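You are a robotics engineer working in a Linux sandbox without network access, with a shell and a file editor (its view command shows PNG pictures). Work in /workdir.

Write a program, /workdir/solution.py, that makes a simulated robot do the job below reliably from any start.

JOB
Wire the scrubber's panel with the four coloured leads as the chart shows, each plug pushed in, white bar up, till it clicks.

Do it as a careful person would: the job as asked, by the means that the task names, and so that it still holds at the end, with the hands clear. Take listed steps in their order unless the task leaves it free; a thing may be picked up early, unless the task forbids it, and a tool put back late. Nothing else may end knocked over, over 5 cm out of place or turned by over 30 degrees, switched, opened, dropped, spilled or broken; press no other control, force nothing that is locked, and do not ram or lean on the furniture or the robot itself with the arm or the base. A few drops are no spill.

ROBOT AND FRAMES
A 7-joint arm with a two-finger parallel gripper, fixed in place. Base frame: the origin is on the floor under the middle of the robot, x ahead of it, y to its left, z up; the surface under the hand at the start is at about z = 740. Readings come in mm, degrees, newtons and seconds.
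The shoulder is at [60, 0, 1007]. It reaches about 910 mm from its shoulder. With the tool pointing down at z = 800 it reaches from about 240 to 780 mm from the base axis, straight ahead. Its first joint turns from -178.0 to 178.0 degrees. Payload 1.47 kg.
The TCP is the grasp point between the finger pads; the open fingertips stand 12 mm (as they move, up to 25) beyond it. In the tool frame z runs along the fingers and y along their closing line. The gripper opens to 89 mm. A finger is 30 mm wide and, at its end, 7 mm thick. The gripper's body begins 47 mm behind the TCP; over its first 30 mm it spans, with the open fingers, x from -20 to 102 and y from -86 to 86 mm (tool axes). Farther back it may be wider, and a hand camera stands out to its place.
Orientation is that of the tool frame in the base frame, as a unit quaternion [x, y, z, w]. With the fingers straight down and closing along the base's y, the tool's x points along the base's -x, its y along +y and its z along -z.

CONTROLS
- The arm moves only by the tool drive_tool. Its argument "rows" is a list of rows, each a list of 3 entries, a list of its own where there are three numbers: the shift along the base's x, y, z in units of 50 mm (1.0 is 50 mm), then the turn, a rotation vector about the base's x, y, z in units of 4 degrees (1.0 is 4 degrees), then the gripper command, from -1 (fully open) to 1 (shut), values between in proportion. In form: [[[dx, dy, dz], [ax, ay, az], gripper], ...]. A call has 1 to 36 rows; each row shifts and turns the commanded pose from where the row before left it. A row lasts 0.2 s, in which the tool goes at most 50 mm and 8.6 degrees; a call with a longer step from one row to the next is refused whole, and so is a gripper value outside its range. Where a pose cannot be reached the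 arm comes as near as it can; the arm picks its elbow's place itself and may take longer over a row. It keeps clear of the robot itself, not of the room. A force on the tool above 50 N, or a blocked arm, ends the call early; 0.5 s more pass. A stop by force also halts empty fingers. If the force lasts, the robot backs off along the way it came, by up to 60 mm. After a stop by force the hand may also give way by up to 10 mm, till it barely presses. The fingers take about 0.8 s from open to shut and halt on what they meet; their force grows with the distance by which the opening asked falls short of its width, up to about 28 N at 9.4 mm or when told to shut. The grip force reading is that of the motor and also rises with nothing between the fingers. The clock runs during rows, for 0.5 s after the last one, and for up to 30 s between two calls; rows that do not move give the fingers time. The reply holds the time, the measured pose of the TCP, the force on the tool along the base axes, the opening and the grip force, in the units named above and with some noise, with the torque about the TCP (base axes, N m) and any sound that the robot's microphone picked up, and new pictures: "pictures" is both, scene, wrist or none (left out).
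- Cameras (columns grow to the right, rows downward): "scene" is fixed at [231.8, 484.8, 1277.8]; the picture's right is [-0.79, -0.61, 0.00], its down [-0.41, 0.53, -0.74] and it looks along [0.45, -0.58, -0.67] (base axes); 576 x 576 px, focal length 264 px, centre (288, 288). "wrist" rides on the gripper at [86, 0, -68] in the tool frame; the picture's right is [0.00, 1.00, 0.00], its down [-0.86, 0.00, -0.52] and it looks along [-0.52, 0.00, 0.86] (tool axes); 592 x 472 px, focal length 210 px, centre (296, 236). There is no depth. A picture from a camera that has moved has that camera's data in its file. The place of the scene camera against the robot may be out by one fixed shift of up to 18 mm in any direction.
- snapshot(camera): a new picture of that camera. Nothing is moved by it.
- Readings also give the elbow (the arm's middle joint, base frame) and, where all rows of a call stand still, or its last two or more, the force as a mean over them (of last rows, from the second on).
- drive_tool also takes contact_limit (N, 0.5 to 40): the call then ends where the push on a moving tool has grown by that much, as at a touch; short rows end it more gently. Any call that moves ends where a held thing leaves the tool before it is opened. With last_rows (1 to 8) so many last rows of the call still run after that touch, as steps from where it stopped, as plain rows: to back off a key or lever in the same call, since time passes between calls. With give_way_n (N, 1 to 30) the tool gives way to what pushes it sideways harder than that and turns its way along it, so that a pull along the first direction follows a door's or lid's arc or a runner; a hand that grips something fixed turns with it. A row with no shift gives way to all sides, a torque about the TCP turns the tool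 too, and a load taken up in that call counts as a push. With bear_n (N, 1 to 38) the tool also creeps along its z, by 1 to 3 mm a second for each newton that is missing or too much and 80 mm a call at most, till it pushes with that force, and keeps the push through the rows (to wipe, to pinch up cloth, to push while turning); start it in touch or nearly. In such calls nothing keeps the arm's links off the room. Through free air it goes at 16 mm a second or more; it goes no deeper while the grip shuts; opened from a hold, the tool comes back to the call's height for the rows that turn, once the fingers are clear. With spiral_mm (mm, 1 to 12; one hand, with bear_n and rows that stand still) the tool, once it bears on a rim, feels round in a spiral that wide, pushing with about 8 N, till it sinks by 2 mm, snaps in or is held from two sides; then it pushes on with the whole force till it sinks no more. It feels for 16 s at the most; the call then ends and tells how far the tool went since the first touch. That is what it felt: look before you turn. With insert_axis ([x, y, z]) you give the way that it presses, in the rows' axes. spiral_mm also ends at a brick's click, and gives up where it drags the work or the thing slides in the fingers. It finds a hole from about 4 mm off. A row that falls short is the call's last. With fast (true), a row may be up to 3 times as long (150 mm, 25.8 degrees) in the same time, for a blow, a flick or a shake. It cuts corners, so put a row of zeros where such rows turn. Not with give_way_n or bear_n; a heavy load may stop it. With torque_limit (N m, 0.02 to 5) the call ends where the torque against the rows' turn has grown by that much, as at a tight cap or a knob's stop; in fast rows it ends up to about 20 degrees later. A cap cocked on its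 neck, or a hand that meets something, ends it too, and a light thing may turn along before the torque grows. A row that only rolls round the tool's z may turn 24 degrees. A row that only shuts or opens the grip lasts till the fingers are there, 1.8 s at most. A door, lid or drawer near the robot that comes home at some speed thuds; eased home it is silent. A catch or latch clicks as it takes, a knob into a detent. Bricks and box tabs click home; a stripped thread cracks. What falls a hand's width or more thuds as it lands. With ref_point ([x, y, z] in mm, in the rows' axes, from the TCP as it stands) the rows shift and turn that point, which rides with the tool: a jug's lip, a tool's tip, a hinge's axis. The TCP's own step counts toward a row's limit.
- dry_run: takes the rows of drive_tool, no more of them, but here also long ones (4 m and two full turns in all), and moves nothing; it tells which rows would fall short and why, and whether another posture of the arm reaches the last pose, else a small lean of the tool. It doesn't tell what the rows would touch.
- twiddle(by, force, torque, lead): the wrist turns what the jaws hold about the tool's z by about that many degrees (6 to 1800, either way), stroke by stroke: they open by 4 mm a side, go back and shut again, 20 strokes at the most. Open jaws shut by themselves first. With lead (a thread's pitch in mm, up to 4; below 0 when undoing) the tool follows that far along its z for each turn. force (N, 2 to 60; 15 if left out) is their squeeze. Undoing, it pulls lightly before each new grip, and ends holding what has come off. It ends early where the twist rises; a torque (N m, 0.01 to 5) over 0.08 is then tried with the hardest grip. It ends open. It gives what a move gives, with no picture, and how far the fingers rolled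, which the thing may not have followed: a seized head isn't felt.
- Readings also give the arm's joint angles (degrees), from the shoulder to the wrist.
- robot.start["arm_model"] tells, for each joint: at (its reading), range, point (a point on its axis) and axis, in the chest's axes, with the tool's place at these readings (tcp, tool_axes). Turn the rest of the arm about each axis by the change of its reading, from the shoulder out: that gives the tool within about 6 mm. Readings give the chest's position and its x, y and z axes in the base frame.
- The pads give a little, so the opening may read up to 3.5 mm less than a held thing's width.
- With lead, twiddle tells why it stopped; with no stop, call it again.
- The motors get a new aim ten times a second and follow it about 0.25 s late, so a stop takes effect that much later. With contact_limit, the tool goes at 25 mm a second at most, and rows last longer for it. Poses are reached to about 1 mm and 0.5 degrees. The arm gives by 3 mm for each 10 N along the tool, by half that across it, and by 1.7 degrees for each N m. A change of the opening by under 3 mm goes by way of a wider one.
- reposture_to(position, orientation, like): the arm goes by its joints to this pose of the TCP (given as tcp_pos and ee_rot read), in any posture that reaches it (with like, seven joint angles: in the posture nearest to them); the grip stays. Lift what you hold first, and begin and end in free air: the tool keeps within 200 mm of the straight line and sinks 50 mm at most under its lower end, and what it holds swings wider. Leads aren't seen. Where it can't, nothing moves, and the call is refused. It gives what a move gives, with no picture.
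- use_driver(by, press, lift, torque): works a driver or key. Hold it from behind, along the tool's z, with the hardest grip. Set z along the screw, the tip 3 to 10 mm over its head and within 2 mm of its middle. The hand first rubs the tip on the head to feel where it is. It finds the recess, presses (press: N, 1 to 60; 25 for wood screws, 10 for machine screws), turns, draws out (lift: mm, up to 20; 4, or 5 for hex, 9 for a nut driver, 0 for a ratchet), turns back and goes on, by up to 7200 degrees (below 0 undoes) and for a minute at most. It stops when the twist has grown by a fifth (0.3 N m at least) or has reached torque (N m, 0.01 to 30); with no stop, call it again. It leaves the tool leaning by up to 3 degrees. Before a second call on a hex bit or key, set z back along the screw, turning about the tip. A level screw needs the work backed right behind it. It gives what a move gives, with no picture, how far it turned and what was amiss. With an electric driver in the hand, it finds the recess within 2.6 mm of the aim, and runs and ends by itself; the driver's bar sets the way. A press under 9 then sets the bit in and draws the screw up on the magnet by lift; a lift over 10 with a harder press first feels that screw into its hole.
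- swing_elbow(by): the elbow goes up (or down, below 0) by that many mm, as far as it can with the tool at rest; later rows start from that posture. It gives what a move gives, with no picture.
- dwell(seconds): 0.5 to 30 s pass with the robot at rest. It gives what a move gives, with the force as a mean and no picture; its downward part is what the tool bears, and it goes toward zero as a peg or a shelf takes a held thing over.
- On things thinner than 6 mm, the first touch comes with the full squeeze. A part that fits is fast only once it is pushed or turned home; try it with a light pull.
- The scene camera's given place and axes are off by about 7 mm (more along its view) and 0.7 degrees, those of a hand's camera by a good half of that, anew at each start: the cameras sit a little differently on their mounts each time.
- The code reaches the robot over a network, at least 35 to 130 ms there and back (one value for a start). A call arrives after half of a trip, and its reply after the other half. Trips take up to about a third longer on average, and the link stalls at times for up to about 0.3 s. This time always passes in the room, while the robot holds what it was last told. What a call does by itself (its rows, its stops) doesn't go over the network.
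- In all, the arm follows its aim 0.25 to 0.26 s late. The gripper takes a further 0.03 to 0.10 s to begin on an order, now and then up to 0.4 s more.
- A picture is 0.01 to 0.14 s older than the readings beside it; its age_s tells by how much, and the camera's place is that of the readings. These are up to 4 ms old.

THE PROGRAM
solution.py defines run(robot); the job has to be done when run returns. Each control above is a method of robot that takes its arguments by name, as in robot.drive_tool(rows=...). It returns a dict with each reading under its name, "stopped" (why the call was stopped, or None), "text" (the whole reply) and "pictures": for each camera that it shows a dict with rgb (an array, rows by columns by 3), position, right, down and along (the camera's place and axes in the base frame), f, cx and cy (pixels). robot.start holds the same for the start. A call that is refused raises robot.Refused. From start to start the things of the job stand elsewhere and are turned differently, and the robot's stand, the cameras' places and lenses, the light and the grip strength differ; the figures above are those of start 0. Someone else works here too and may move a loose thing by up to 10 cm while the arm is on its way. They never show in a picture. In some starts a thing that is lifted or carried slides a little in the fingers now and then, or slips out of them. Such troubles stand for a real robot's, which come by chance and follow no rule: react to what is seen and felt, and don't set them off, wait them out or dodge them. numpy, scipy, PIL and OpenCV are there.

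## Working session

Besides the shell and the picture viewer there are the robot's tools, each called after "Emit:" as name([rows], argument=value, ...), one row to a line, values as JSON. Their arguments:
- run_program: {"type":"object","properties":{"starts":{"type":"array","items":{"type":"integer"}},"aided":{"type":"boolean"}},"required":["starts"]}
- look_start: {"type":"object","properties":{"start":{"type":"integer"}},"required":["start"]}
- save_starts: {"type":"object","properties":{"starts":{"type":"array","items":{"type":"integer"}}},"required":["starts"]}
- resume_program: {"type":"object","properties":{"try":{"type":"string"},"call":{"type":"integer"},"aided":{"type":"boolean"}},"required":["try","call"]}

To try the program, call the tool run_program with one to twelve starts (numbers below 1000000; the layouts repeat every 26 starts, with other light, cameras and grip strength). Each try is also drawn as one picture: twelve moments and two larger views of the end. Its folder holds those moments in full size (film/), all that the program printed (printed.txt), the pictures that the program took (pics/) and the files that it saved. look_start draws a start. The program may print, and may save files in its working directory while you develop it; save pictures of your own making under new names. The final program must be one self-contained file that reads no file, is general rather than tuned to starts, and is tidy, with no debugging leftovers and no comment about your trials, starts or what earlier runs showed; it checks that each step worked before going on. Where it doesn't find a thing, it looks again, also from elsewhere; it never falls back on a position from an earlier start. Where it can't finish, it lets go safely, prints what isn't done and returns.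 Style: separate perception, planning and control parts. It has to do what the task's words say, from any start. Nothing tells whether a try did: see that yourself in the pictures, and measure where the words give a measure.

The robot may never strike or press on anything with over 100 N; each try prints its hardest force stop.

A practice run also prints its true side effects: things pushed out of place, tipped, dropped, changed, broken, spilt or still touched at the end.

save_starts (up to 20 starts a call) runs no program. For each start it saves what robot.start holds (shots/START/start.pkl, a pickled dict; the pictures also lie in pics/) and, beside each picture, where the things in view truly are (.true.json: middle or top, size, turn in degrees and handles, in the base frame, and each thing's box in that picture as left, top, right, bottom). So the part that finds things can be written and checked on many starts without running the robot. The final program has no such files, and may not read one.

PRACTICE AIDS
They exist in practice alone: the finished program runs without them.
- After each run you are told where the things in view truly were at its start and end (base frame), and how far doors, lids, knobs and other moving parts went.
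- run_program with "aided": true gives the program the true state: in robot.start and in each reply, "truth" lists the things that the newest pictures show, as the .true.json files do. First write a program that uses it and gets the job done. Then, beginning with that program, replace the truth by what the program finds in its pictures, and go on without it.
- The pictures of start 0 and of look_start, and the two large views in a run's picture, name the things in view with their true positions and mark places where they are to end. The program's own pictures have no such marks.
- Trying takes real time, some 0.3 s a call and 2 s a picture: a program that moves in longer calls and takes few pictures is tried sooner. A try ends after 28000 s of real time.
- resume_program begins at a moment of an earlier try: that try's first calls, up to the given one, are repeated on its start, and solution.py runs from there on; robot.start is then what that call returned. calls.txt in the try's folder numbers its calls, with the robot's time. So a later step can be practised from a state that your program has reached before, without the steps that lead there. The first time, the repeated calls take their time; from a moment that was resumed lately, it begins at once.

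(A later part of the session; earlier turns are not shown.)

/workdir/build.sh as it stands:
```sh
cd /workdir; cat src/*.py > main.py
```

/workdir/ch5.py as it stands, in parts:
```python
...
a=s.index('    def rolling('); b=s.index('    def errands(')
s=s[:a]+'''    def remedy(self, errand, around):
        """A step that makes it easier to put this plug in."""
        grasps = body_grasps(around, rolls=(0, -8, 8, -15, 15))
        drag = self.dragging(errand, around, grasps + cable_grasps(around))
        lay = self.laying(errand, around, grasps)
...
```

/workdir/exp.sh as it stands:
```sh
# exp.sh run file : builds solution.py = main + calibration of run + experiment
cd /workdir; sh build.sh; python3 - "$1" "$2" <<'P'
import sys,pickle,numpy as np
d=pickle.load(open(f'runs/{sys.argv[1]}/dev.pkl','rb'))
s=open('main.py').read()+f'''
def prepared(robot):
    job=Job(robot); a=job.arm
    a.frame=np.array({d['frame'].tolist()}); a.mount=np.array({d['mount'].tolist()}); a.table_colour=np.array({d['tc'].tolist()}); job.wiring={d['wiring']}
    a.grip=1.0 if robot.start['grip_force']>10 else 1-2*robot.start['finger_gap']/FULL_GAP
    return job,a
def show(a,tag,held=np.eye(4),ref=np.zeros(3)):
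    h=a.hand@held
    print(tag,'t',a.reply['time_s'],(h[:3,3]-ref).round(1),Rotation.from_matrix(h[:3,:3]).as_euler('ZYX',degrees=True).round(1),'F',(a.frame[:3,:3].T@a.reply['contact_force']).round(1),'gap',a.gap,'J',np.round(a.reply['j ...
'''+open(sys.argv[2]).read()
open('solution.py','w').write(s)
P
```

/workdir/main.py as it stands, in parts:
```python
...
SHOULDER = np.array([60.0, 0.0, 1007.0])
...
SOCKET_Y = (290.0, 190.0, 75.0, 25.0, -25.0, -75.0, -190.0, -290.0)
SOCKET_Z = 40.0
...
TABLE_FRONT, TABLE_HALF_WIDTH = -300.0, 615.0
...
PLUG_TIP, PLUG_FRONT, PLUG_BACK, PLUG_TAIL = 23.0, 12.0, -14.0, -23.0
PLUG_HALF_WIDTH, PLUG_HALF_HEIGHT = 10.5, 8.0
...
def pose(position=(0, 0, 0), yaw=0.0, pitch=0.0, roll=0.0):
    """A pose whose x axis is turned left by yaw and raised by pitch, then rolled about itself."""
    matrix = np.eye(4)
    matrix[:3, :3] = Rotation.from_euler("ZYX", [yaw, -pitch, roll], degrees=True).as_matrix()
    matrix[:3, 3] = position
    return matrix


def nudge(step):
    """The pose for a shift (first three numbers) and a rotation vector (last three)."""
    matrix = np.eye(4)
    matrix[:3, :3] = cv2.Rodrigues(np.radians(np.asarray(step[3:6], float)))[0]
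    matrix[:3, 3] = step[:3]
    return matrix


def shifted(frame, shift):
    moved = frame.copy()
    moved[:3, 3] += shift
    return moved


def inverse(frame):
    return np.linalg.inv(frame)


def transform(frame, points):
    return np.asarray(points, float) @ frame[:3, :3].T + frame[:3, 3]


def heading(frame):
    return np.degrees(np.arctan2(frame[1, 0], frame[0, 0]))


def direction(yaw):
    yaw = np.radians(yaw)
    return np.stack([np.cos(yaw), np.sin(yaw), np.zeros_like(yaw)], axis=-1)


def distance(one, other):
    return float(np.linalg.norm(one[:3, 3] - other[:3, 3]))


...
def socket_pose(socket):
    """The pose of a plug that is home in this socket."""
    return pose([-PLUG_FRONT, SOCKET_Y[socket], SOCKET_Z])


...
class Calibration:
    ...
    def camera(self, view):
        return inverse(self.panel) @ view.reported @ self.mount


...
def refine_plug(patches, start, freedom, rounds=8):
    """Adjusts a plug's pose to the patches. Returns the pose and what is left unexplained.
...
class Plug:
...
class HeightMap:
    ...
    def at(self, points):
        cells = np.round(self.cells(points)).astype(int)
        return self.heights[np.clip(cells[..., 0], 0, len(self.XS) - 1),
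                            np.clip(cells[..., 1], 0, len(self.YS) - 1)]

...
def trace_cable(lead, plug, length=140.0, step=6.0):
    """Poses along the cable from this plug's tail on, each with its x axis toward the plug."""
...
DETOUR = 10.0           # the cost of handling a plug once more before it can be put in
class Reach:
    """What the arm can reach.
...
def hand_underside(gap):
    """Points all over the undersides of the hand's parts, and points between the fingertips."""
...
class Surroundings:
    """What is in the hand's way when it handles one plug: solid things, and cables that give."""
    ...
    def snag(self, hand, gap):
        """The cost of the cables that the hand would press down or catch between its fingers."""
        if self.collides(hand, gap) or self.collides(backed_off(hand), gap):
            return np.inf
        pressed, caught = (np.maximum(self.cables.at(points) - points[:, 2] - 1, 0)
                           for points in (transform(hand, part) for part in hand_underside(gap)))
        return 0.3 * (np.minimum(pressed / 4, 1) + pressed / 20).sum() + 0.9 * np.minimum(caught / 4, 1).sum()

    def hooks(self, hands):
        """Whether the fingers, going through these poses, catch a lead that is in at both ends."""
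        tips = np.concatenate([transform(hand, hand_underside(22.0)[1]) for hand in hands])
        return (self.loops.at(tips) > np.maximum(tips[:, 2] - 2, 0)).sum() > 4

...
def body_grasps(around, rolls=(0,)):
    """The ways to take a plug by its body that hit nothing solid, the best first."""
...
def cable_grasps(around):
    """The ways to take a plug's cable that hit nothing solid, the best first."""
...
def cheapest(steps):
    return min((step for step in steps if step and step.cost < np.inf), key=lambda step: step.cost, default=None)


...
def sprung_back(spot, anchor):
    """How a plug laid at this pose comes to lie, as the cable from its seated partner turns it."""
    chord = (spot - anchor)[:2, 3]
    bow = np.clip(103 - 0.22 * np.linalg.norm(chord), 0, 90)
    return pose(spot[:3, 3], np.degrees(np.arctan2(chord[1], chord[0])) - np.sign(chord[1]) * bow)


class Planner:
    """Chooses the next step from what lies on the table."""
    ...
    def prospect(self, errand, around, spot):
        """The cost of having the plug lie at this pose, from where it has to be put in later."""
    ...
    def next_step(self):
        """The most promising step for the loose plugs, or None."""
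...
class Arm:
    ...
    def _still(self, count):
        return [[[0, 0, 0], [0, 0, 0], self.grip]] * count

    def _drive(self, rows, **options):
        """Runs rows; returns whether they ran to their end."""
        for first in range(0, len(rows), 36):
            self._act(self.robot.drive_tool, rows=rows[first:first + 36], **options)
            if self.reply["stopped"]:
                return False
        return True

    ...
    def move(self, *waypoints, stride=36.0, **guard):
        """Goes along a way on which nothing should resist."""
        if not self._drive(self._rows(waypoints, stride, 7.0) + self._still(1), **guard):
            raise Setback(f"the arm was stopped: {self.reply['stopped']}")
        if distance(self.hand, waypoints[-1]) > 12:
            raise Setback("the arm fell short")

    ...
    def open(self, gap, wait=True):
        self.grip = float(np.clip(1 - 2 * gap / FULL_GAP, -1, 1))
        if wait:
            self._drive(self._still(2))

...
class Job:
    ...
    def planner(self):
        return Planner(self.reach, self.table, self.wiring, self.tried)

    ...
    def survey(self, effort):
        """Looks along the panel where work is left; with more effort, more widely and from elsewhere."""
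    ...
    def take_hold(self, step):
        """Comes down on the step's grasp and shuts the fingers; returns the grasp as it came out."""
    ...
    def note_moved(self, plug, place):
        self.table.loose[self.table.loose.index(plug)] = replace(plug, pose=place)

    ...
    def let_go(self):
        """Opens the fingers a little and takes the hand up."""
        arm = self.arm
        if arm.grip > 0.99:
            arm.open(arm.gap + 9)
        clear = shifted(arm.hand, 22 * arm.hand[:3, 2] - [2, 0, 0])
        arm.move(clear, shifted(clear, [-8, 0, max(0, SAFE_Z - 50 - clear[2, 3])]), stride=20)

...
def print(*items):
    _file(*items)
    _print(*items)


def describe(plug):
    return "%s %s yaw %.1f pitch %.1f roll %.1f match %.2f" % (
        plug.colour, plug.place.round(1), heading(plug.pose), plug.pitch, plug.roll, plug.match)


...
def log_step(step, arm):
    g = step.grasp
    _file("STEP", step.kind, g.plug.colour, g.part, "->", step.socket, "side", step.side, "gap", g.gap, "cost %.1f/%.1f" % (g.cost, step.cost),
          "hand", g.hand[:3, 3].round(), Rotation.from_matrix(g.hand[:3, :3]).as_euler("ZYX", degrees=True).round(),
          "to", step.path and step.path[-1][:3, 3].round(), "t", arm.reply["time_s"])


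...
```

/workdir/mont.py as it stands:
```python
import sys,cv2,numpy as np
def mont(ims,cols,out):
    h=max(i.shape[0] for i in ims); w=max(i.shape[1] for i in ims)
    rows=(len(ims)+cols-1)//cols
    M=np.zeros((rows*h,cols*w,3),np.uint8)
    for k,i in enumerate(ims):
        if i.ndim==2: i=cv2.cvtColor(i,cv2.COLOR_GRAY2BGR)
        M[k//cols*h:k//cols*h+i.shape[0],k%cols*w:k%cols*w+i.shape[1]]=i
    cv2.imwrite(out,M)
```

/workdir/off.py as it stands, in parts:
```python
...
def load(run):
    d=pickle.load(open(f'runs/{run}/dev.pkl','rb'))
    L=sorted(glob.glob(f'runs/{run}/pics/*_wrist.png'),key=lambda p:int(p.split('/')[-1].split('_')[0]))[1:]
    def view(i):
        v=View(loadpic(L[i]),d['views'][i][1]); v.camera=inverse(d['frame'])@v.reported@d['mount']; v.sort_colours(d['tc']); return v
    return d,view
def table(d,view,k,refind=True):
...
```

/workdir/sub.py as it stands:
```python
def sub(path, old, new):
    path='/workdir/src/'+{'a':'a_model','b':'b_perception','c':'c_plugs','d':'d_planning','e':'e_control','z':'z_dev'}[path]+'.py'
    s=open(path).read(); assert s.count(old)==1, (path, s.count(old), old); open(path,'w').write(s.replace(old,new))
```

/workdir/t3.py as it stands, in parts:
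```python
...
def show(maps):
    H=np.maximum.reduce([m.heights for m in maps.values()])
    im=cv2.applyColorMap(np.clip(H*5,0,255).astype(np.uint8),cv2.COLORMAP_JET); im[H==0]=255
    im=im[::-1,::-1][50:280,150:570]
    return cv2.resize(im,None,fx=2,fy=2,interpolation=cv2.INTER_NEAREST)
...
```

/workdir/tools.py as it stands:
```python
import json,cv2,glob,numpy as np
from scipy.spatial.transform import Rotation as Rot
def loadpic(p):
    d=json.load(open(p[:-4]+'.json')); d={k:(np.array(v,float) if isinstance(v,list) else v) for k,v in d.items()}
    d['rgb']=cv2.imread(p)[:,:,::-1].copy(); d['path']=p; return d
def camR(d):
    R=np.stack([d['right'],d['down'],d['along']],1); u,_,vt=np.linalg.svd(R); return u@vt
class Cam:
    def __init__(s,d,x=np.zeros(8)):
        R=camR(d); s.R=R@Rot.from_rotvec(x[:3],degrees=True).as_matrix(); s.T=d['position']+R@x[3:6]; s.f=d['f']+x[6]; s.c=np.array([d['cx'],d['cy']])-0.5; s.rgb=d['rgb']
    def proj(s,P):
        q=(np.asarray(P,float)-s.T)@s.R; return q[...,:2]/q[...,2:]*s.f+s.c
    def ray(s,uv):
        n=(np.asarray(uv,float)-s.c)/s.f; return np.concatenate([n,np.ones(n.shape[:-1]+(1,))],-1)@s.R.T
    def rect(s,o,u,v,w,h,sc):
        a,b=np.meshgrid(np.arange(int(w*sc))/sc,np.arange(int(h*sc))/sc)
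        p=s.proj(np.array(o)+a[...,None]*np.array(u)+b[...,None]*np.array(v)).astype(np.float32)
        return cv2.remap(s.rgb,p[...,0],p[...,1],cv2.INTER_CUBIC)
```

```bash
cd /workdir && ls runs/016_start25 runs/016_start25/film | head -40; grep -n -A45 "SURVEY 7 " runs/016_start25/log.txt | cut -c1-170 | head -120; grep -h "pressed short" runs/016_*/log.txt | awk '{print $4}' | sort -n | uniq -c | awk '{printf "%s:%s ",$2,$1}'
```

```text
runs/016_start25:
calls.txt
dev.pkl
film
film.png
log.txt
pics
printed.txt
solution.py

runs/016_start25/film:
00_0s.png
01_39s.png
02_109s.png
03_153s.png
04_220s.png
05_309s.png
06_444s.png
07_608s.png
08_836s.png
09_978s.png
10_1149s.png
11_1314s.png
176:SURVEY 7 views 49 to 52 t 473.2 seated [0, 1, 2, 3, 5, 7] home []
177-   plug yellow [-199.4 -176.2    8.5] yaw -87.3 pitch 0.0 roll 0.0 match 0.81
178-   plug blue [-40.   89.4   7.9] yaw -1.1 pitch 0.0 roll 0.0 match 0.85
179-      option yellow 6 regret 7.7 cover 0.0 burden 0.0 None
180-      option blue 4 regret 0.0 cover 16.8 burden 0.0 56.5
181-      remedy blue 4 ('drag', 'cable', 21.4)
182-      remedy yellow 6 ('lay', 'body', 12.0)
183-STEP drag blue cable -> None side 1 gap 14.0 cost 15.1/22.8 hand [-81.  87.  27.] [-1.  0. 10.] to [-117.  153.   28.] t 473.2
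184-      t 491.2  heard None stop stopped in row 15: the force on the tool changed by as much as was asked; the commanded po [0.4, -1.0, 3.0]
185-   down [ 2.6 -2.   6.4]
186-Setback with a blue plug: something is under the fingers
187-      socket 1 [-0.8  0.1  0. ] -0.5 match 0.9 2
188-      socket 2 [-3.7 -0.3 -0.4] 4.2 match 0.87 2
189-      socket 3 [-1.3  0.   0. ] -0.5 match 0.87 1
190-      socket 5 [-1.6 -0.3  0.1] -1.2 match 0.9 2
191-      socket 7 [-0.9 -0.4  0. ] -0.1 match 0.91 1
192-SURVEY 8 views 53 to 56 t 503.0 seated [0, 1, 2, 3, 5, 7] home []
193-   plug yellow [-196.9 -170.3    8.7] yaw -87.5 pitch 0.0 roll 0.0 match 0.82
194-   plug blue [-39.9  89.7   8. ] yaw -0.9 pitch 0.0 roll 0.0 match 0.83
195-STEP press yellow boot -> 2 side 1 gap 13.0 cost 2.2/2.2 hand [-52.  75.  61.] [ 0. -4.  0.] to [-43.  75.  61.] t 503.0
196-   down [-0.3 -0.3  0.4]
197-      t 518.5  heard None stop stopped in row 23: the force on the tool changed by as much as was asked; the commanded po [-1.9, -1.2, 0.6]
198-   pressed short by 0.8 [84, 42, -45, 100, 38, 50, 158]
199-      socket 1 [-0.9  0.3  0.1] -0.4 match 0.9 2
200-      socket 2 [-3.6 -0.2 -0.4] 5.0 match 0.87 2
201-      socket 3 [-1.2  0.1  0. ] 0.1 match 0.87 1
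202-      socket 5 [-0.9 -0.1 -0. ] -0.2 match 0.89 1
203-      socket 7 [-0.8 -0.4  0. ] -0.9 match 0.92 1
204-SURVEY 9 views 57 to 60 t 531.7 seated [0, 1, 2, 3, 5, 7] home [2]
205-   plug yellow [-197.  -170.3    8.7] yaw -87.3 pitch 0.0 roll 0.0 match 0.82
206-   plug blue [-40.1  89.8   8.1] yaw -0.9 pitch 0.0 roll 0.0 match 0.83
207-      option yellow 6 regret 7.6 cover 0.0 burden 0.0 None
208-      option blue 4 regret 0.0 cover 17.6 burden 0.0 62.8
209-      remedy blue 4 ('drag', 'cable', 25.9)
210-      remedy yellow 6 ('lay', 'body', 12.5)
211-STEP lay yellow body -> None side -1 gap 36.0 cost 1.3/25.1 hand [-197. -165.   26.] [-87.   0.   0.] to [ -75. -189.   27.] t 531.7
212-   wind wrist -1 was 1 [54, 40, -52, 86, 32, 70, 133]
213-   close yellow [-197.2 -169.2    8.7] yaw -87.4 pitch 0.0 roll 0.0 match 0.83
214-   down [-0.8  0.1  0.3]
215-   gap 22.0 27.8 held [  5.6   0.  -19.2] [27, 22, -9, 125, 6, 33, -124]
216-      socket 0 [-0.7 -0.7 -0.2] 2.8 match 0.91 1
217-      socket 1 [-0.6 -0.1 -0.1] 0.7 match 0.9 1
218-      socket 2 [-2.5 -0.8 -0.9] 6.0 match 0.88 2
219-      socket 3 [-1.2 -0.2  0.3] -0.7 match 0.9 2
220-      socket 5 [-1.2 -0.4  0.5] -1.3 match 0.92 2
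221-      socket 7 [-1.1 -0.2  0.2] -1.0 match 0.92 2
-1.6:1 -1.4:3 -1.3:1 -1.2:4 -1.1:4 -1.0:8 -0.9:12 -0.8:9 -0.7:8 -0.6:12 -0.5:8 -0.4:2 -0.3:1 -0.2:2 -0.0:1 0.2:5 0.3:2 0.4:2 0.5:3 0.6:2 0.7:8 0.8:4 0.9:5 1.0:3 1.1:5 1.2:4 1.3:7 1.4:6 1.5:2 1.6:4 1.7:4 1.8:5 1.9:2 2.0:3 2.1:2 2.5:1 
```

```bash
cd /workdir && cp -r src src_v4 && cat > e1.py <<'E'
from sub import sub
# pivot for seated fits
sub('c','''def refine_plug(patches, start, freedom, rounds=8):
    """Adjusts a plug's pose to the patches. Returns the pose and what is left unexplained.

    freedom tells how far each of the six ways to move (in the plug's frame) may plausibly go.
    """''','''def refine_plug(patches, start, freedom, rounds=8, pivot=0.0):
    """Adjusts a plug's pose to the patches. Returns the pose and what is left unexplained.

    freedom tells how far each of the six ways to move (in the plug's frame) may plausibly go;
    it turns about the point that lies pivot ahead of its middle.
    """''')
sub('c','''    def place(x):
        step = np.zeros(6)
        step[free] = x
        return start @ nudge(step)
''','''    ahead, back = start @ pose([pivot, 0, 0]), pose([-pivot, 0, 0])

    def place(x):
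        step = np.zeros(6)
        step[free] = x
        return ahead @ nudge(step) @ back
''')
sub('c','''    probe = np.array([0.2, 0.2, 0.2, 0.8, 0.8, 0.8])[free]

''','''    probe = np.array([0.2, 0.2, 0.2, 0.8, 0.8, 0.8])[free]
''')
sub('c','''            fits = [refine_plug(patches, shifted(home, [x, 0, 0]), [10, 0.5, 0.2, 0, 2, 0]) for x in (0, -8)]
''','''            fits = [refine_plug(patches, shifted(home, [x, 0, 0]), [10, 0.5, 0.2, 0, 2, 0], pivot=18) for x in (0, -8)]
''')
# drags
sub('d','''        steps = []
        for grasp in sorted(grasps, key=lambda grasp: grasp.cost)[:6]:
            trail = [plug.pose] + (around.own_cable if grasp.part == "cable" else [])
            trail = trail[:1 + np.argmin([distance(piece, shifted(grasp.hand, [0, 0, -25])) for piece in trail])]
            raised = shifted(grasp.hand, [0, 0, 5])
            hanging = max(0, transform(grasp.hand, hand_underside(grasp.gap)[0])[:, 2].min() - 8)
            for turn, length in itertools.product(range(-60, 61, 30), (45, 75, 105)):
                way = pose(trail[-1][:3, 3], heading(trail[-1]) + turn)
                onward = trail[1:] + [way @ pose([-back, 0, 0]) for back in range(6, length + 1, 6)]
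                spot = next((piece for piece in onward if distance(piece, plug.pose) >= length), onward[-1]).copy()
                spot[2, 3] = PLUG_HALF_HEIGHT
                sweep = [shifted(raised, -back * way[:3, 0]) for back in range(15, length + 1, 15)]
                cost = 0.15 * sum(around.snag(hand, 22.0 if grasp.part == "body" else 5.0) for hand in sweep)
                cost += 2 * DETOUR * around.hooks(sweep) + 0.02 * abs(turn) + 0.01 * length
                cost += self.prospect(errand, around, spot)
                steps.append(self.step("drag", grasp, [raised, sweep[-1], shifted(sweep[-1], [0, 0, -4 - hanging])], cost))
        return cheapest(steps)
''','''        grasps = sorted(grasps, key=lambda grasp: grasp.cost)[:8]
        yaw = heading(around.own_cable[0] if plug.vague and around.own_cable else plug.pose)
        steps = []
        for turn, length in itertools.product(range(-90, 91, 30), (45, 75, 105)) if grasps else ():
            way = -direction(yaw + turn)
            spot = pose([*(plug.place + length * way)[:2], PLUG_HALF_HEIGHT], yaw)
            outlook = self.prospect(errand, around, spot) + 0.02 * abs(turn) + 0.01 * length
            for grasp in grasps:
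                sweep = [shifted(grasp.hand, back * way + [0, 0, 5]) for back in range(0, length + 1, 15)]
                hanging = max(0, transform(grasp.hand, hand_underside(grasp.gap)[0])[:, 2].min() - 8)
                cost = 0.15 * sum(around.snag(hand, 22.0 if grasp.part == "body" else 5.0) for hand in sweep[1:])
                cost += outlook + 2 * DETOUR * around.hooks(sweep[1:]) + 0.5 * brink(sweep[-1])
                path = [sweep[0], sweep[-1], shifted(sweep[-1], [0, 0, -4 - hanging])]
                steps.append(self.step("drag", grasp, path, cost))
        return cheapest(steps)

    def hauling(self, socket, anchor):
        """Fetching a plug that is out of sight, such as over the table's edge, by its cable.

        The cable is lifted and laid down in a bow from the seated plug toward the empty socket.
        """
        course = trace_cable(self.table.leads[anchor.colour], anchor, 300)
        course = [piece for piece in course if piece[0, 3] > TABLE_FRONT + 5]
        tail = anchor.pose @ pose([PLUG_TAIL, 0, -SOCKET_Z])
        span = distance(course[-1], tail) if course else 0
        if span < 200:
            return None
        end = Plug(anchor.colour, course[-1] @ pose([PLUG_TAIL, 0, 0], 180), 1.0)
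        toward, steps = np.sign(SOCKET_Y[socket] - tail[1, 3]), []

        def bow(turn, share, height):
            chord = share * span * np.sinc(turn / 360) * direction(180 - toward * turn / 2)
            return pose(tail[:3, 3] + chord + [0, 0, height], 180 - toward * turn) @ pose([-PLUG_TAIL, 0, 0])

        for grasp, turn in itertools.product(cable_grasps(Surroundings(self.table, end))[:12], (120, 100, 80, 60)):
            raised = shifted(end.pose, 0.2 * (tail - end.pose)[:3, 3] + [0, 0, HAUL_Z])
            path = [raised, bow(turn / 2, 0.82, HAUL_Z), bow(turn, 0.88, HAUL_Z), bow(turn, 0.88, 14), bow(turn, 0.88, 4)]
            path = [piece @ inverse(grasp.held) for piece in path]
            steps.append(self.step("haul", grasp, path, 0.1 * abs(turn - 100), further=path[:1]))
        return cheapest(steps)
''')
sub('d','''further=path[:1]))''','''))''')
sub('d','''0.1 * abs(turn - 100), ))''','''0.1 * abs(turn - 100)))''')
sub('d','''SAFE_Z = 150.0 ''','''HAUL_Z = 130.0          # a cable held this high draws a hanging plug up onto the table
SAFE_Z = 150.0 ''')
sub('d','''        brink = max(0, TABLE_FRONT + 100 - spot[0, 3]) / 20
        return 0.3 * (self.solid.at(points) > 0).sum() + 0.012 * self.cables.at(points).sum() + brink ** 3
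''','''        return 0.3 * (self.solid.at(points) > 0).sum() + 0.012 * self.cables.at(points).sum() + brink(spot)
''')
sub('d','''@dataclass
class Table:''','''def brink(spot):
    """The cost of leaving something at this pose for its being near the table's front edge."""
    return (max(0, TABLE_FRONT + 100 - spot[0, 3]) / 20) ** 3


@dataclass
class Table:''')
sub('d','''        if errand.partner[2, 3] == SOCKET_Z:
            spot = sprung_back(spot, errand.partner)
''','''        hairpin = 0.0
        if errand.partner[2, 3] == SOCKET_Z:
            hairpin = max(0, 150 - abs(spot[1, 3] - errand.partner[1, 3])) * max(0, -80 - spot[0, 3]) / 400
            spot = sprung_back(spot, errand.partner)
''')
sub('d','''(onward.cost if onward else DETOUR) + 0.01 * far + 0.1 * taut''','''(onward.cost if onward else DETOUR) + 0.01 * far + 0.1 * taut + hairpin''')
sub('d','''        """The cost of having the plug lie at this pose, from where it has to be put in later."""''','''        """The cost of having the plug lie at this pose, from where it has to be put in later.

        A cable from a seated plug that is left in a hairpin would spring out over the table's edge.
        """''')
sub('d','''        return DETOUR * np.exp(-(np.array(gaps) / 30) ** 2)''','''        return DETOUR * (1.7 if second else 1.0) * np.exp(-(np.array(gaps) / 30) ** 2)''')
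sub('d','''PLUG_BACK, 5, 0, lean)''','''PLUG_BACK, 1, 0, lean)''')
sub('e','''    def note_moved(self, plug, place):
        self.table.loose[self.table.loose.index(plug)] = replace(plug, pose=place)
''','''    def note_moved(self, plug, place):
        self.table.loose = [replace(plug, pose=place) if other is plug else other for other in self.table.loose]
''')
sub('e','''"drag": (0.5, 32)}''','''"drag": (0.5, 32), "haul": (0.5, 12)}''')
E
python3 e1.py && sh build.sh && cat > h1.py <<'E'
from off import *
d,view=load('016_start22')
for k in (8,9,10,11):
    S,T=table(d,view,k,refind=False)
    c=trace_cable(T.leads['green'],T.seated[5],300)
    print(k,len(c),[tuple(p[:3,3].round().astype(int).tolist()) for p in c[::5]+c[-1:]])
    st=Planner(Reach(d['frame'],d['surveys'][k]['side']),T,d['wiring'],[]).hauling(7,T.seated[5])
    class A: reply={'time_s':0}
    if st:
        log_step(st,A)
        for p in st.path: print('    ',p[:3,3].round(),round(heading(p)))
print(transform(inverse(d['frame']),SHOULDER))
E
export OMP_NUM_THREADS=1; python3 h1.py; python3 off.py 016_start22 5 6 7 | grep -v "was\|now"
```

```text
8 44 [(-42, -75, 42), (-72, -73, 34), (-101, -65, 28), (-129, -56, 28), (-155, -40, 2), (-184, -32, 22), (-213, -28, 21), (-242, -22, 18), (-271, -18, 2), (-289, -20, 2)]
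STEP haul green cable -> None side -1 gap 22.0 cost 2.5/2.5 hand [-271.  -18.   25.] [-175.    0.    0.] to [-168. -210.   28.] t 0
     [-216.  -27.  155.] -170
     [-211. -148.  154.] -130
     [-168. -210.  154.] -80
     [-168. -210.   38.] -80
     [-168. -210.   28.] -80
9 26 [(-43, -75, 40), (-72, -72, 38), (-101, -65, 28), (-129, -53, 26), (-156, -41, 2), (-185, -32, 24), (-185, -32, 24)]
10 35 [(-42, -75, 39), (-72, -72, 36), (-101, -65, 32), (-129, -54, 27), (-157, -47, 2), (-185, -37, 2), (-214, -32, 2), (-238, -28, 2)]
STEP haul green cable -> None side -1 gap 22.0 cost 2.5/2.5 hand [-220.  -32.   25.] [175.   0.   0.] to [-142. -180.   28.] t 0
     [-177.  -45.  155.] 160
     [-174. -131.  154.] -130
     [-142. -180.  154.] -80
     [-142. -180.   38.] -80
     [-142. -180.   28.] -80
11 47 [(-42, -75, 40), (-72, -72, 36), (-101, -66, 30), (-128, -54, 27), (-156, -42, 21), (-184, -33, 24), (-214, -28, 22), (-243, -24, 22), (-273, -22, 18), (-303, -26, 4), (-309, -25, 2)]
STEP haul green cable -> None side -1 gap 22.0 cost 2.5/2.5 hand [-273.  -23.   35.] [-175.    0.    0.] to [-168. -211.   29.] t 0
     [-218.  -32.  163.] -175
     [-212. -149.  155.] -130
     [-168. -211.  155.] -80
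     [-168. -211.   39.] -80
     [-168. -211.   29.] -80
[-583.3771365     8.82430337  267.6103635 ]
--- survey 5 seated [1, 2, 3, 4, 5]
      option red 0 regret 0.0 cover 0.0 burden 0.0 0.5
      option yellow 6 regret 6.1 cover 0.0 burden 0.0 1.1
      option green 7 regret 0.0 cover 0.0 burden 0.0 3.8
STEP insert red body -> 0 side -1 gap 36.0 cost 0.0/0.5 hand [-114.  108.   26.] [19.  0.  0.] to [-38. 290.  59.] t 0
times 8.0 0.5
--- survey 6 seated [0, 1, 2, 3, 4, 5]
      option yellow 6 regret 5.7 cover 0.0 burden 0.0 0.6
      option green 7 regret 0.0 cover 0.0 burden 0.0 10.5
STEP insert yellow body -> 6 side -1 gap 36.0 cost 0.1/6.3 hand [ -81. -197.   26.] [-55.   0.   0.] to [ -38. -190.   58.] t 0
times 3.3 0.5
--- survey 7 seated [0, 1, 2, 3, 4, 5, 6]
      option green 7 regret 0.0 cover 20.4 burden 0.0 60.4
      remedy green 7 ('drag', 'cable', 20.7)
STEP drag green cable -> None side -1 gap 22.0 cost 5.0/22.4 hand [-177. -124.   25.] [-18.   0.   0.] to [-194. -197.   26.] t 0
times 1.9 3.6
```

```bash
cd /workdir && export OMP_NUM_THREADS=1 && cat > h2.py <<'E'
from off import *
from mont import mont
d,view=load('016_start22'); ims=[]
for k in (8,9,10,11):
    S,T=table(d,view,k,refind=False); print([v.camera[:3,3].round().tolist() for v in S])
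    h=T.leads['green'].heights[:260,160:460][::-1,::-1]
    ims.append(cv2.resize(cv2.applyColorMap(np.clip(h*5+(h>0)*30,0,255).astype(np.uint8),cv2.COLORMAP_JET),None,fx=1.5,fy=1.5,interpolation=0))
L=sorted(glob.glob('runs/016_start22/pics/*_wrist.png'),key=lambda p:int(p.split('/')[-1].split('_')[0]))[1:]
for i in (62,63,64,65): ims.append(cv2.resize(cv2.imread(L[i])[::-1,::-1],(450,390)))
mont(ims,4,'v/a.png')
E
python3 h2.py
```

```text
[[-219.0, -84.0, 239.0], [-173.0, -206.0, 240.0], [-216.0, -329.0, 239.0]]
[[-119.0, -427.0, 244.0], [-221.0, -287.0, 239.0], [-118.0, -142.0, 240.0], [-221.0, 2.0, 242.0], [-118.0, 147.0, 241.0], [-222.0, 287.0, 239.0], [-119.0, 430.0, 239.0]]
[[-90.0, 482.0, 200.0], [-182.0, 324.0, 200.0], [-89.0, 157.0, 201.0], [-179.0, 4.0, 202.0], [-92.0, -160.0, 200.0], [-180.0, -318.0, 200.0], [-83.0, -477.0, 202.0]]
[[-300.0, -528.0, 259.0], [-198.0, -379.0, 262.0], [-305.0, -227.0, 258.0], [-197.0, -76.0, 262.0], [-298.0, 76.0, 258.0], [-204.0, 233.0, 261.0], [-299.0, 375.0, 260.0], [-200.0, 536.0, 261.0]]
```

View /workdir/v/a.png

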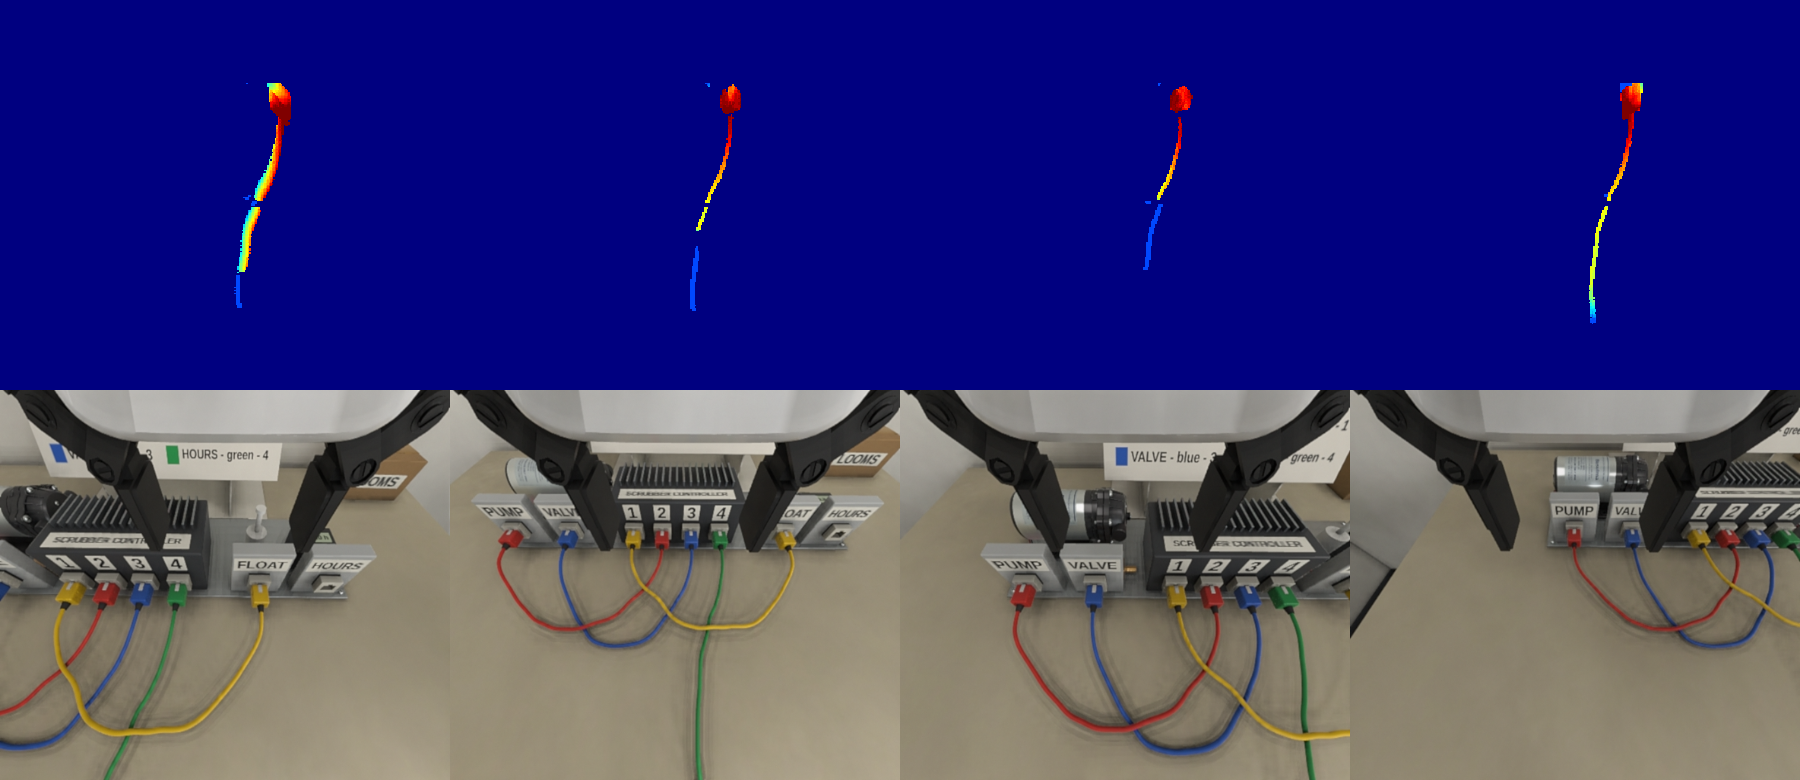

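```bash
cd /workdir && cat > e2.py <<'E'
from sub import sub
sub('d','''        """Fetching a plug that is out of sight, such as over the table's edge, by its cable.
''','''        """Fetching a plug that hangs over the table's edge, by its cable.
''')
sub('d','''        course = [piece for piece in course if piece[0, 3] > TABLE_FRONT + 5]
        tail = anchor.pose @ pose([PLUG_TAIL, 0, -SOCKET_Z])
        span = distance(course[-1], tail) if course else 0
        if span < 200:
            return None
        end = Plug(anchor.colour, course[-1] @ pose([PLUG_TAIL, 0, 0], 180), 1.0)
        toward, steps = np.sign(SOCKET_Y[socket] - tail[1, 3]), []
''','''        course = [piece for piece in course if TABLE_FRONT + 5 < piece[0, 3] < TABLE_FRONT + 30]
        if not course:
            return None
        end = Plug(anchor.colour, course[-1] @ pose([PLUG_TAIL, 0, 0], 180), 1.0)
        tail = anchor.pose @ pose([PLUG_TAIL, 0, -SOCKET_Z])
        span, toward, steps = distance(course[-1], tail), np.sign(SOCKET_Y[socket] - tail[1, 3]), []
''')
sub('d','''    def hauling(self, socket, anchor):''','''    def hauling(self, anchor, socket):''')
sub('d','''    def next_step(self):
        """The most promising step for the loose plugs, or None."""
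        errands = self.errands()
        options, best = [], None
''','''    def next_step(self):
        """The most promising step for the plugs that are not in, or None."""
        errands = self.errands()
        lost = set(range(len(SOCKET_Y))) - set(self.table.seated) - {errand.socket for errand in errands}
        options, best = [], cheapest(self.hauling(anchor, socket) for socket in lost
                                     for anchor in self.table.seated.values() if anchor.colour == self.wiring[socket])
''')
sub('d','''        return DETOUR * (1.7 if second else 1.0) * np.exp(-(np.array(gaps) / 30) ** 2)''','''        return DETOUR * (1.8 if second or first.anchored else 1.0) * np.exp(-(np.array(gaps) / 30) ** 2)''')
sub('d','''    partner: np.ndarray

''','''    partner: np.ndarray
    anchored: bool = False      # whether that other plug is in its socket

''')
sub('d','''socket, socket_pose(sum(sockets) - socket)))''','''socket, socket_pose(sum(sockets) - socket), len(empty) == 1))''')
sub('d','''        if errand.partner[2, 3] == SOCKET_Z:''','''        if errand.anchored:''')
E
python3 e2.py && sh build.sh && cat > x4.py <<'E'
def run(robot):
    job,a=prepared(robot)
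    job.table.seated={s:Plug(job.wiring[s],socket_pose(s),1.0) for s in range(7)}
    job.survey(3)
    step=job.planner.next_step(); log_step(step,a)
    g=job.take_hold(step); show(a,'held')
    for p in step.path:
        a.move(p,stride=20,contact_limit=7); a._drive(a._still(1),pictures='both'); show(a,'p')
    job.let_go(); a._drive(a._still(1),pictures='both')
    job.survey(1)
    for p in job.table.loose: print(describe(p))
E
sh exp.sh 016_start22 x4.py
```

```text
(no output)
```

Emit:
resume_program(try="016_start22", call=273)

```text
start 22: the program ran to its end; ended at 658 s after 67 calls; force stops 0; side effects: none; picture: runs/017_start22/film.png
truly, at the start (base frame, mm): red lead middle [328.0, 281.0, 743.0]; red plug middle [324.0, 407.0, 748.0], turned -108.0 degrees; red plug middle [420.0, 368.0, 748.0], turned -110.0 degrees; blue lead middle [167.0, 442.0, 743.0]; blue plug middle [217.0, 558.0, 748.0], turned -137.0 degrees; blue plug middle [287.0, 482.0, 748.0], turned -133.0 degrees; yellow lead middle [547.0, 108.0, 743.0]; yellow plug middle [578.0, 231.0, 748.0], turned -134.0 degrees; yellow plug middle [660.0, 166.0, 748.0], turned -130.0 degrees; green lead middle [409.0, 182.0, 743.0]; green plug middle [450.0, 297.0, 748.0], turned -131.0 degrees; green plug middle [519.0, 241.0, 748.0], turned -135.0 degrees
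truly, at the end (base frame, mm): red lead middle [291.0, 440.0, 764.0]; red plug middle [263.0, 602.0, 780.0], turned -121.0 degrees; red plug middle [450.0, 415.0, 780.0], turned -146.0 degrees; blue lead middle [337.0, 382.0, 760.0]; blue plug middle [334.0, 532.0, 780.0], turned -127.0 degrees; blue plug middle [486.0, 379.0, 780.0], turned -89.0 degrees; yellow lead middle [440.0, 289.0, 766.0]; yellow plug middle [415.0, 450.0, 780.0], turned -108.0 degrees; yellow plug middle [602.0, 263.0, 779.0], turned 76.0 degrees; green lead middle [443.0, 199.0, 752.0]; green plug middle [521.0, 344.0, 780.0], turned -178.0 degrees; green plug middle [551.0, 153.0, 748.0], turned 126.0 degrees
held t 612.1 [-268.4 -153.9   26.1] [-87.2   0.1  -0.3] F [ 0.4  0.4 -0.3] gap 21.6 J [-12, 4, 28, 152, -5, 24, -116]
p t 613.9 [-269.9 -153.9   29.1] [-87.2  -0.1   0. ] F [-0.1  0.8 -0.2] gap 21.6 J [-12, 3, 28, 153, -4, 24, -117]
p t 617.8 [-268.9 -152.6   88.5] [-87.2  -0.3  -0. ] F [-0.4  1.1 -0.2] gap 21.6 J [-14, -9, 32, 152, 8, 37, -126]
p t 619.6 [-270.1 -154.1   88.6] [-87.3   0.5  -0.1] F [ 0.  -0.1 -0.1] gap 21.6 J [-14, -9, 32, 151, 9, 37, -127]
p t 627.4 [-135.5 -229.4   87.9] [-15.   -0.2   0.2] F [ 0.8  0.7 -1.3] gap 21.6 J [-27, 25, 47, 118, -25, 47, -175]
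p t 629.1 [-134.8 -228.7   88.2] [-15.1  -0.   -0.4] F [0.2 0.5 0.6] gap 21.6 J [-27, 26, 47, 118, -26, 47, -175]
p t 633.1 [-136.9 -228.4   28.5] [-15.1  -0.1   0.2] F [ 0.4 -0.2 -0.3] gap 21.6 J [-23, 32, 41, 119, -33, 40, -170]
green [-127.9 -231.     8.4] yaw -27.3 pitch 0.0 roll 0.0 match 0.85
```

```bash
cd /workdir && cat > x4.py <<'E'
def run(robot):
    job,a=prepared(robot)
    job.table.seated={s:Plug(job.wiring[s],socket_pose(s),1.0) for s in range(7)}
    job.survey(3)
    if job.table.loose:
        plug=job.table.loose[0]; around=Surroundings(job.table,plug)
        g=[g for g in body_grasps(around) if g.proper][0]
        goal=pose([-385,-90,15],-170)@inverse(g.held)
        step=job.planner.step("lay",g,[shifted(g.hand,[0,0,15]),goal],0)
        g=job.take_hold(step); a.move(*step.path,stride=20,contact_limit=7); a.open(60); job.let_go(); a._drive(a._still(5),pictures='both')
        job.survey(3)
    print('MARK',a.reply['time_s'])
    step=job.planner.next_step(); log_step(step,a)
    g=job.take_hold(step); show(a,'held')
    for p in step.path:
        a.move(p,stride=20,contact_limit=7); a._drive(a._still(1),pictures='both'); show(a,'p')
    job.let_go(); a._drive(a._still(1),pictures='both')
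    job.survey(1)
    for p in job.table.loose: print(describe(p))
E
sh exp.sh 016_start22 x4.py
```

```text
(no output)
```

Emit:
resume_program(try="016_start22", call=273)

```text
start 22: the program ran to its end; ended at 715 s after 99 calls; force stops 0; side effects: none; picture: runs/018_start22/film.png
truly, at the start (base frame, mm): red lead middle [328.0, 281.0, 743.0]; red plug middle [324.0, 407.0, 748.0], turned -108.0 degrees; red plug middle [420.0, 368.0, 748.0], turned -110.0 degrees; blue lead middle [167.0, 442.0, 743.0]; blue plug middle [217.0, 558.0, 748.0], turned -137.0 degrees; blue plug middle [287.0, 482.0, 748.0], turned -133.0 degrees; yellow lead middle [547.0, 108.0, 743.0]; yellow plug middle [578.0, 231.0, 748.0], turned -134.0 degrees; yellow plug middle [660.0, 166.0, 748.0], turned -130.0 degrees; green lead middle [409.0, 182.0, 743.0]; green plug middle [450.0, 297.0, 748.0], turned -131.0 degrees; green plug middle [519.0, 241.0, 748.0], turned -135.0 degrees
truly, at the end (base frame, mm): red lead middle [291.0, 441.0, 764.0]; red plug middle [263.0, 602.0, 780.0], turned -119.0 degrees; red plug middle [450.0, 415.0, 780.0], turned -146.0 degrees; blue lead middle [337.0, 382.0, 760.0]; blue plug middle [334.0, 532.0, 780.0], turned -127.0 degrees; blue plug middle [486.0, 379.0, 780.0], turned -89.0 degrees; yellow lead middle [439.0, 288.0, 770.0]; yellow plug middle [415.0, 450.0, 780.0], turned -104.0 degrees; yellow plug middle [602.0, 263.0, 779.0], turned 79.0 degrees; green lead middle [457.0, 199.0, 773.0]; green plug middle [521.0, 344.0, 780.0], turned 179.0 degrees; green plug middle [407.0, 78.0, 751.0], turned -50.0 degrees
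MARK 646.0
held t 662.9 [-277.3  -45.6   34.9] [-1.601e+02  1.000e-01 -1.000e-01] F [ 0.4 -0.3  0.5] gap 4.0 J [6, -6, 31, 161, 8, 24, -36]
p t 670.1 [-219.7  -47.5  162.3] [-1.601e+02  1.000e-01 -1.000e-01] F [-0.8 -0.1  0.3] gap 4.0 J [5, -17, 30, 143, 11, 52, -38]
p t 675.7 [-211.4 -146.8  157. ] [-129.9    0.2    0. ] F [-0.8  0.8 -0.7] gap 4.0 J [2, -8, 20, 137, 4, 50, -76]
p t 680.3 [-168.6 -210.4  154.5] [-80.2   0.1   0.2] F [0.7 0.1 0. ] gap 4.0 J [0, 5, 17, 124, -2, 51, -126]
p t 686.5 [-165.3 -211.    39.4] [-79.9  -0.2  -0.2] F [ 0.4 -0.2  0.4] gap 4.0 J [2, 19, 15, 128, -9, 34, -121]
p t 688.5 [-169.6 -209.9   29.3] [-79.9   0.1   0.2] F [ 1.  -0.6  1.1] gap 4.0 J [2, 20, 15, 129, -9, 32, -122]
```

```bash
cd /workdir && ls runs/018_start22/pics | grep png | tr '\n' ' '; cat runs/018_start22/log.txt | cut -c1-160 | grep -v socket; cat > sc.py <<'E'
import sys,cv2,glob
from mont import mont
run=sys.argv[1]; ims=[]
for p in sorted(glob.glob(f'runs/{run}/pics/*_scene.png'))[int(sys.argv[2]):]:
    a=cv2.resize(cv2.imread(p),(472,472)); b=cv2.imread(p.replace('scene','wrist'))[::-1,::-1]
    import numpy as np
    ims.append(cv2.resize(np.hstack([a,b]),None,fx=0.85,fy=0.85))
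mont(ims,2,'v/a.png')
E
python3 sc.py 018_start22 1
```

```text
313_wrist.png 316_wrist.png 319_wrist.png 322_wrist.png 325_wrist.png 328_wrist.png 331_wrist.png 334_wrist.png 337_wrist.png 341_wrist.png 349_scene.png 349_wrist.png 352_wrist.png 355_wrist.png 358_wrist.png 361_wrist.png 364_wrist.png 367_wrist.png 370_wrist.png 373_wrist.png 382_scene.png 382_wrist.png 384_scene.png 384_wrist.png 386_scene.png 386_wrist.png 388_scene.png 388_wrist.png 390_scene.png 390_wrist.png 393_scene.png 393_wrist.png 396_wrist.png 399_wrist.png 402_wrist.png 405_wrist.png 408_wrist.png 411_wrist.png 414_wrist.png SURVEY 0 views 0 to 7 t 588.8 seated [0, 1, 2, 3, 4, 5, 6] home []
   plug green [-269.5 -159.1    8. ] yaw -87.0 pitch 0.0 roll 0.0 match 0.84
   close green [-269.5 -158.6    8. ] yaw -87.1 pitch 0.0 roll 0.0 match 0.86
   down [-0.9  0.6 -1.3]
   gap 22.1 22.2 held [  5.6   0.  -18.4] [-13, 4, 30, 153, -5, 24, -117]
SURVEY 1 views 9 to 16 t 646.0 seated [0, 1, 2, 3, 4, 5, 6] home []
MARK 646.0
STEP haul green cable -> None side -1 gap 22.0 cost 2.5/2.5 hand [-276.  -46.   35.] [-160.    0.    0.] to [-168. -209.   29.] t 646.0
   down [ 2.7 -2.4 -0.2]
   gap 4.0 22.5 held [ 40.    0.  -24.4] [6, -6, 31, 161, 8, 24, -36]
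held t 662.9 [-277.3  -45.6   34.9] [-1.601e+02  1.000e-01 -1.000e-01] F [ 0.4 -0.3  0.5] gap 4.0 J [6, -6, 31, 161, 8, 24, -36]
p t 670.1 [-219.7  -47.5  162.3] [-1.601e+02  1.000e-01 -1.000e-01] F [-0.8 -0.1  0.3] gap 4.0 J [5, -17, 30, 143, 11, 52, -38]
p t 675.7 [-211.4 -146.8  157. ] [-129.9    0.2    0. ] F [-0.8  0.8 -0.7] gap 4.0 J [2, -8, 20, 137, 4, 50, -76]
p t 680.3 [-168.6 -210.4  154.5] [-80.2   0.1   0.2] F [0.7 0.1 0. ] gap 4.0 J [0, 5, 17, 124, -2, 51, -126]
p t 686.5 [-165.3 -211.    39.4] [-79.9  -0.2  -0.2] F [ 0.4 -0.2  0.4] gap 4.0 J [2, 19, 15, 128, -9, 34, -121]
p t 688.5 [-169.6 -209.9   29.3] [-79.9   0.1   0.2] F [ 1.  -0.6  1.1] gap 4.0 J [2, 20, 15, 129, -9, 32, -122]
SURVEY 2 views 17 to 23 t 714.7 seated [0, 1, 2, 3, 4, 5, 6] home []
```

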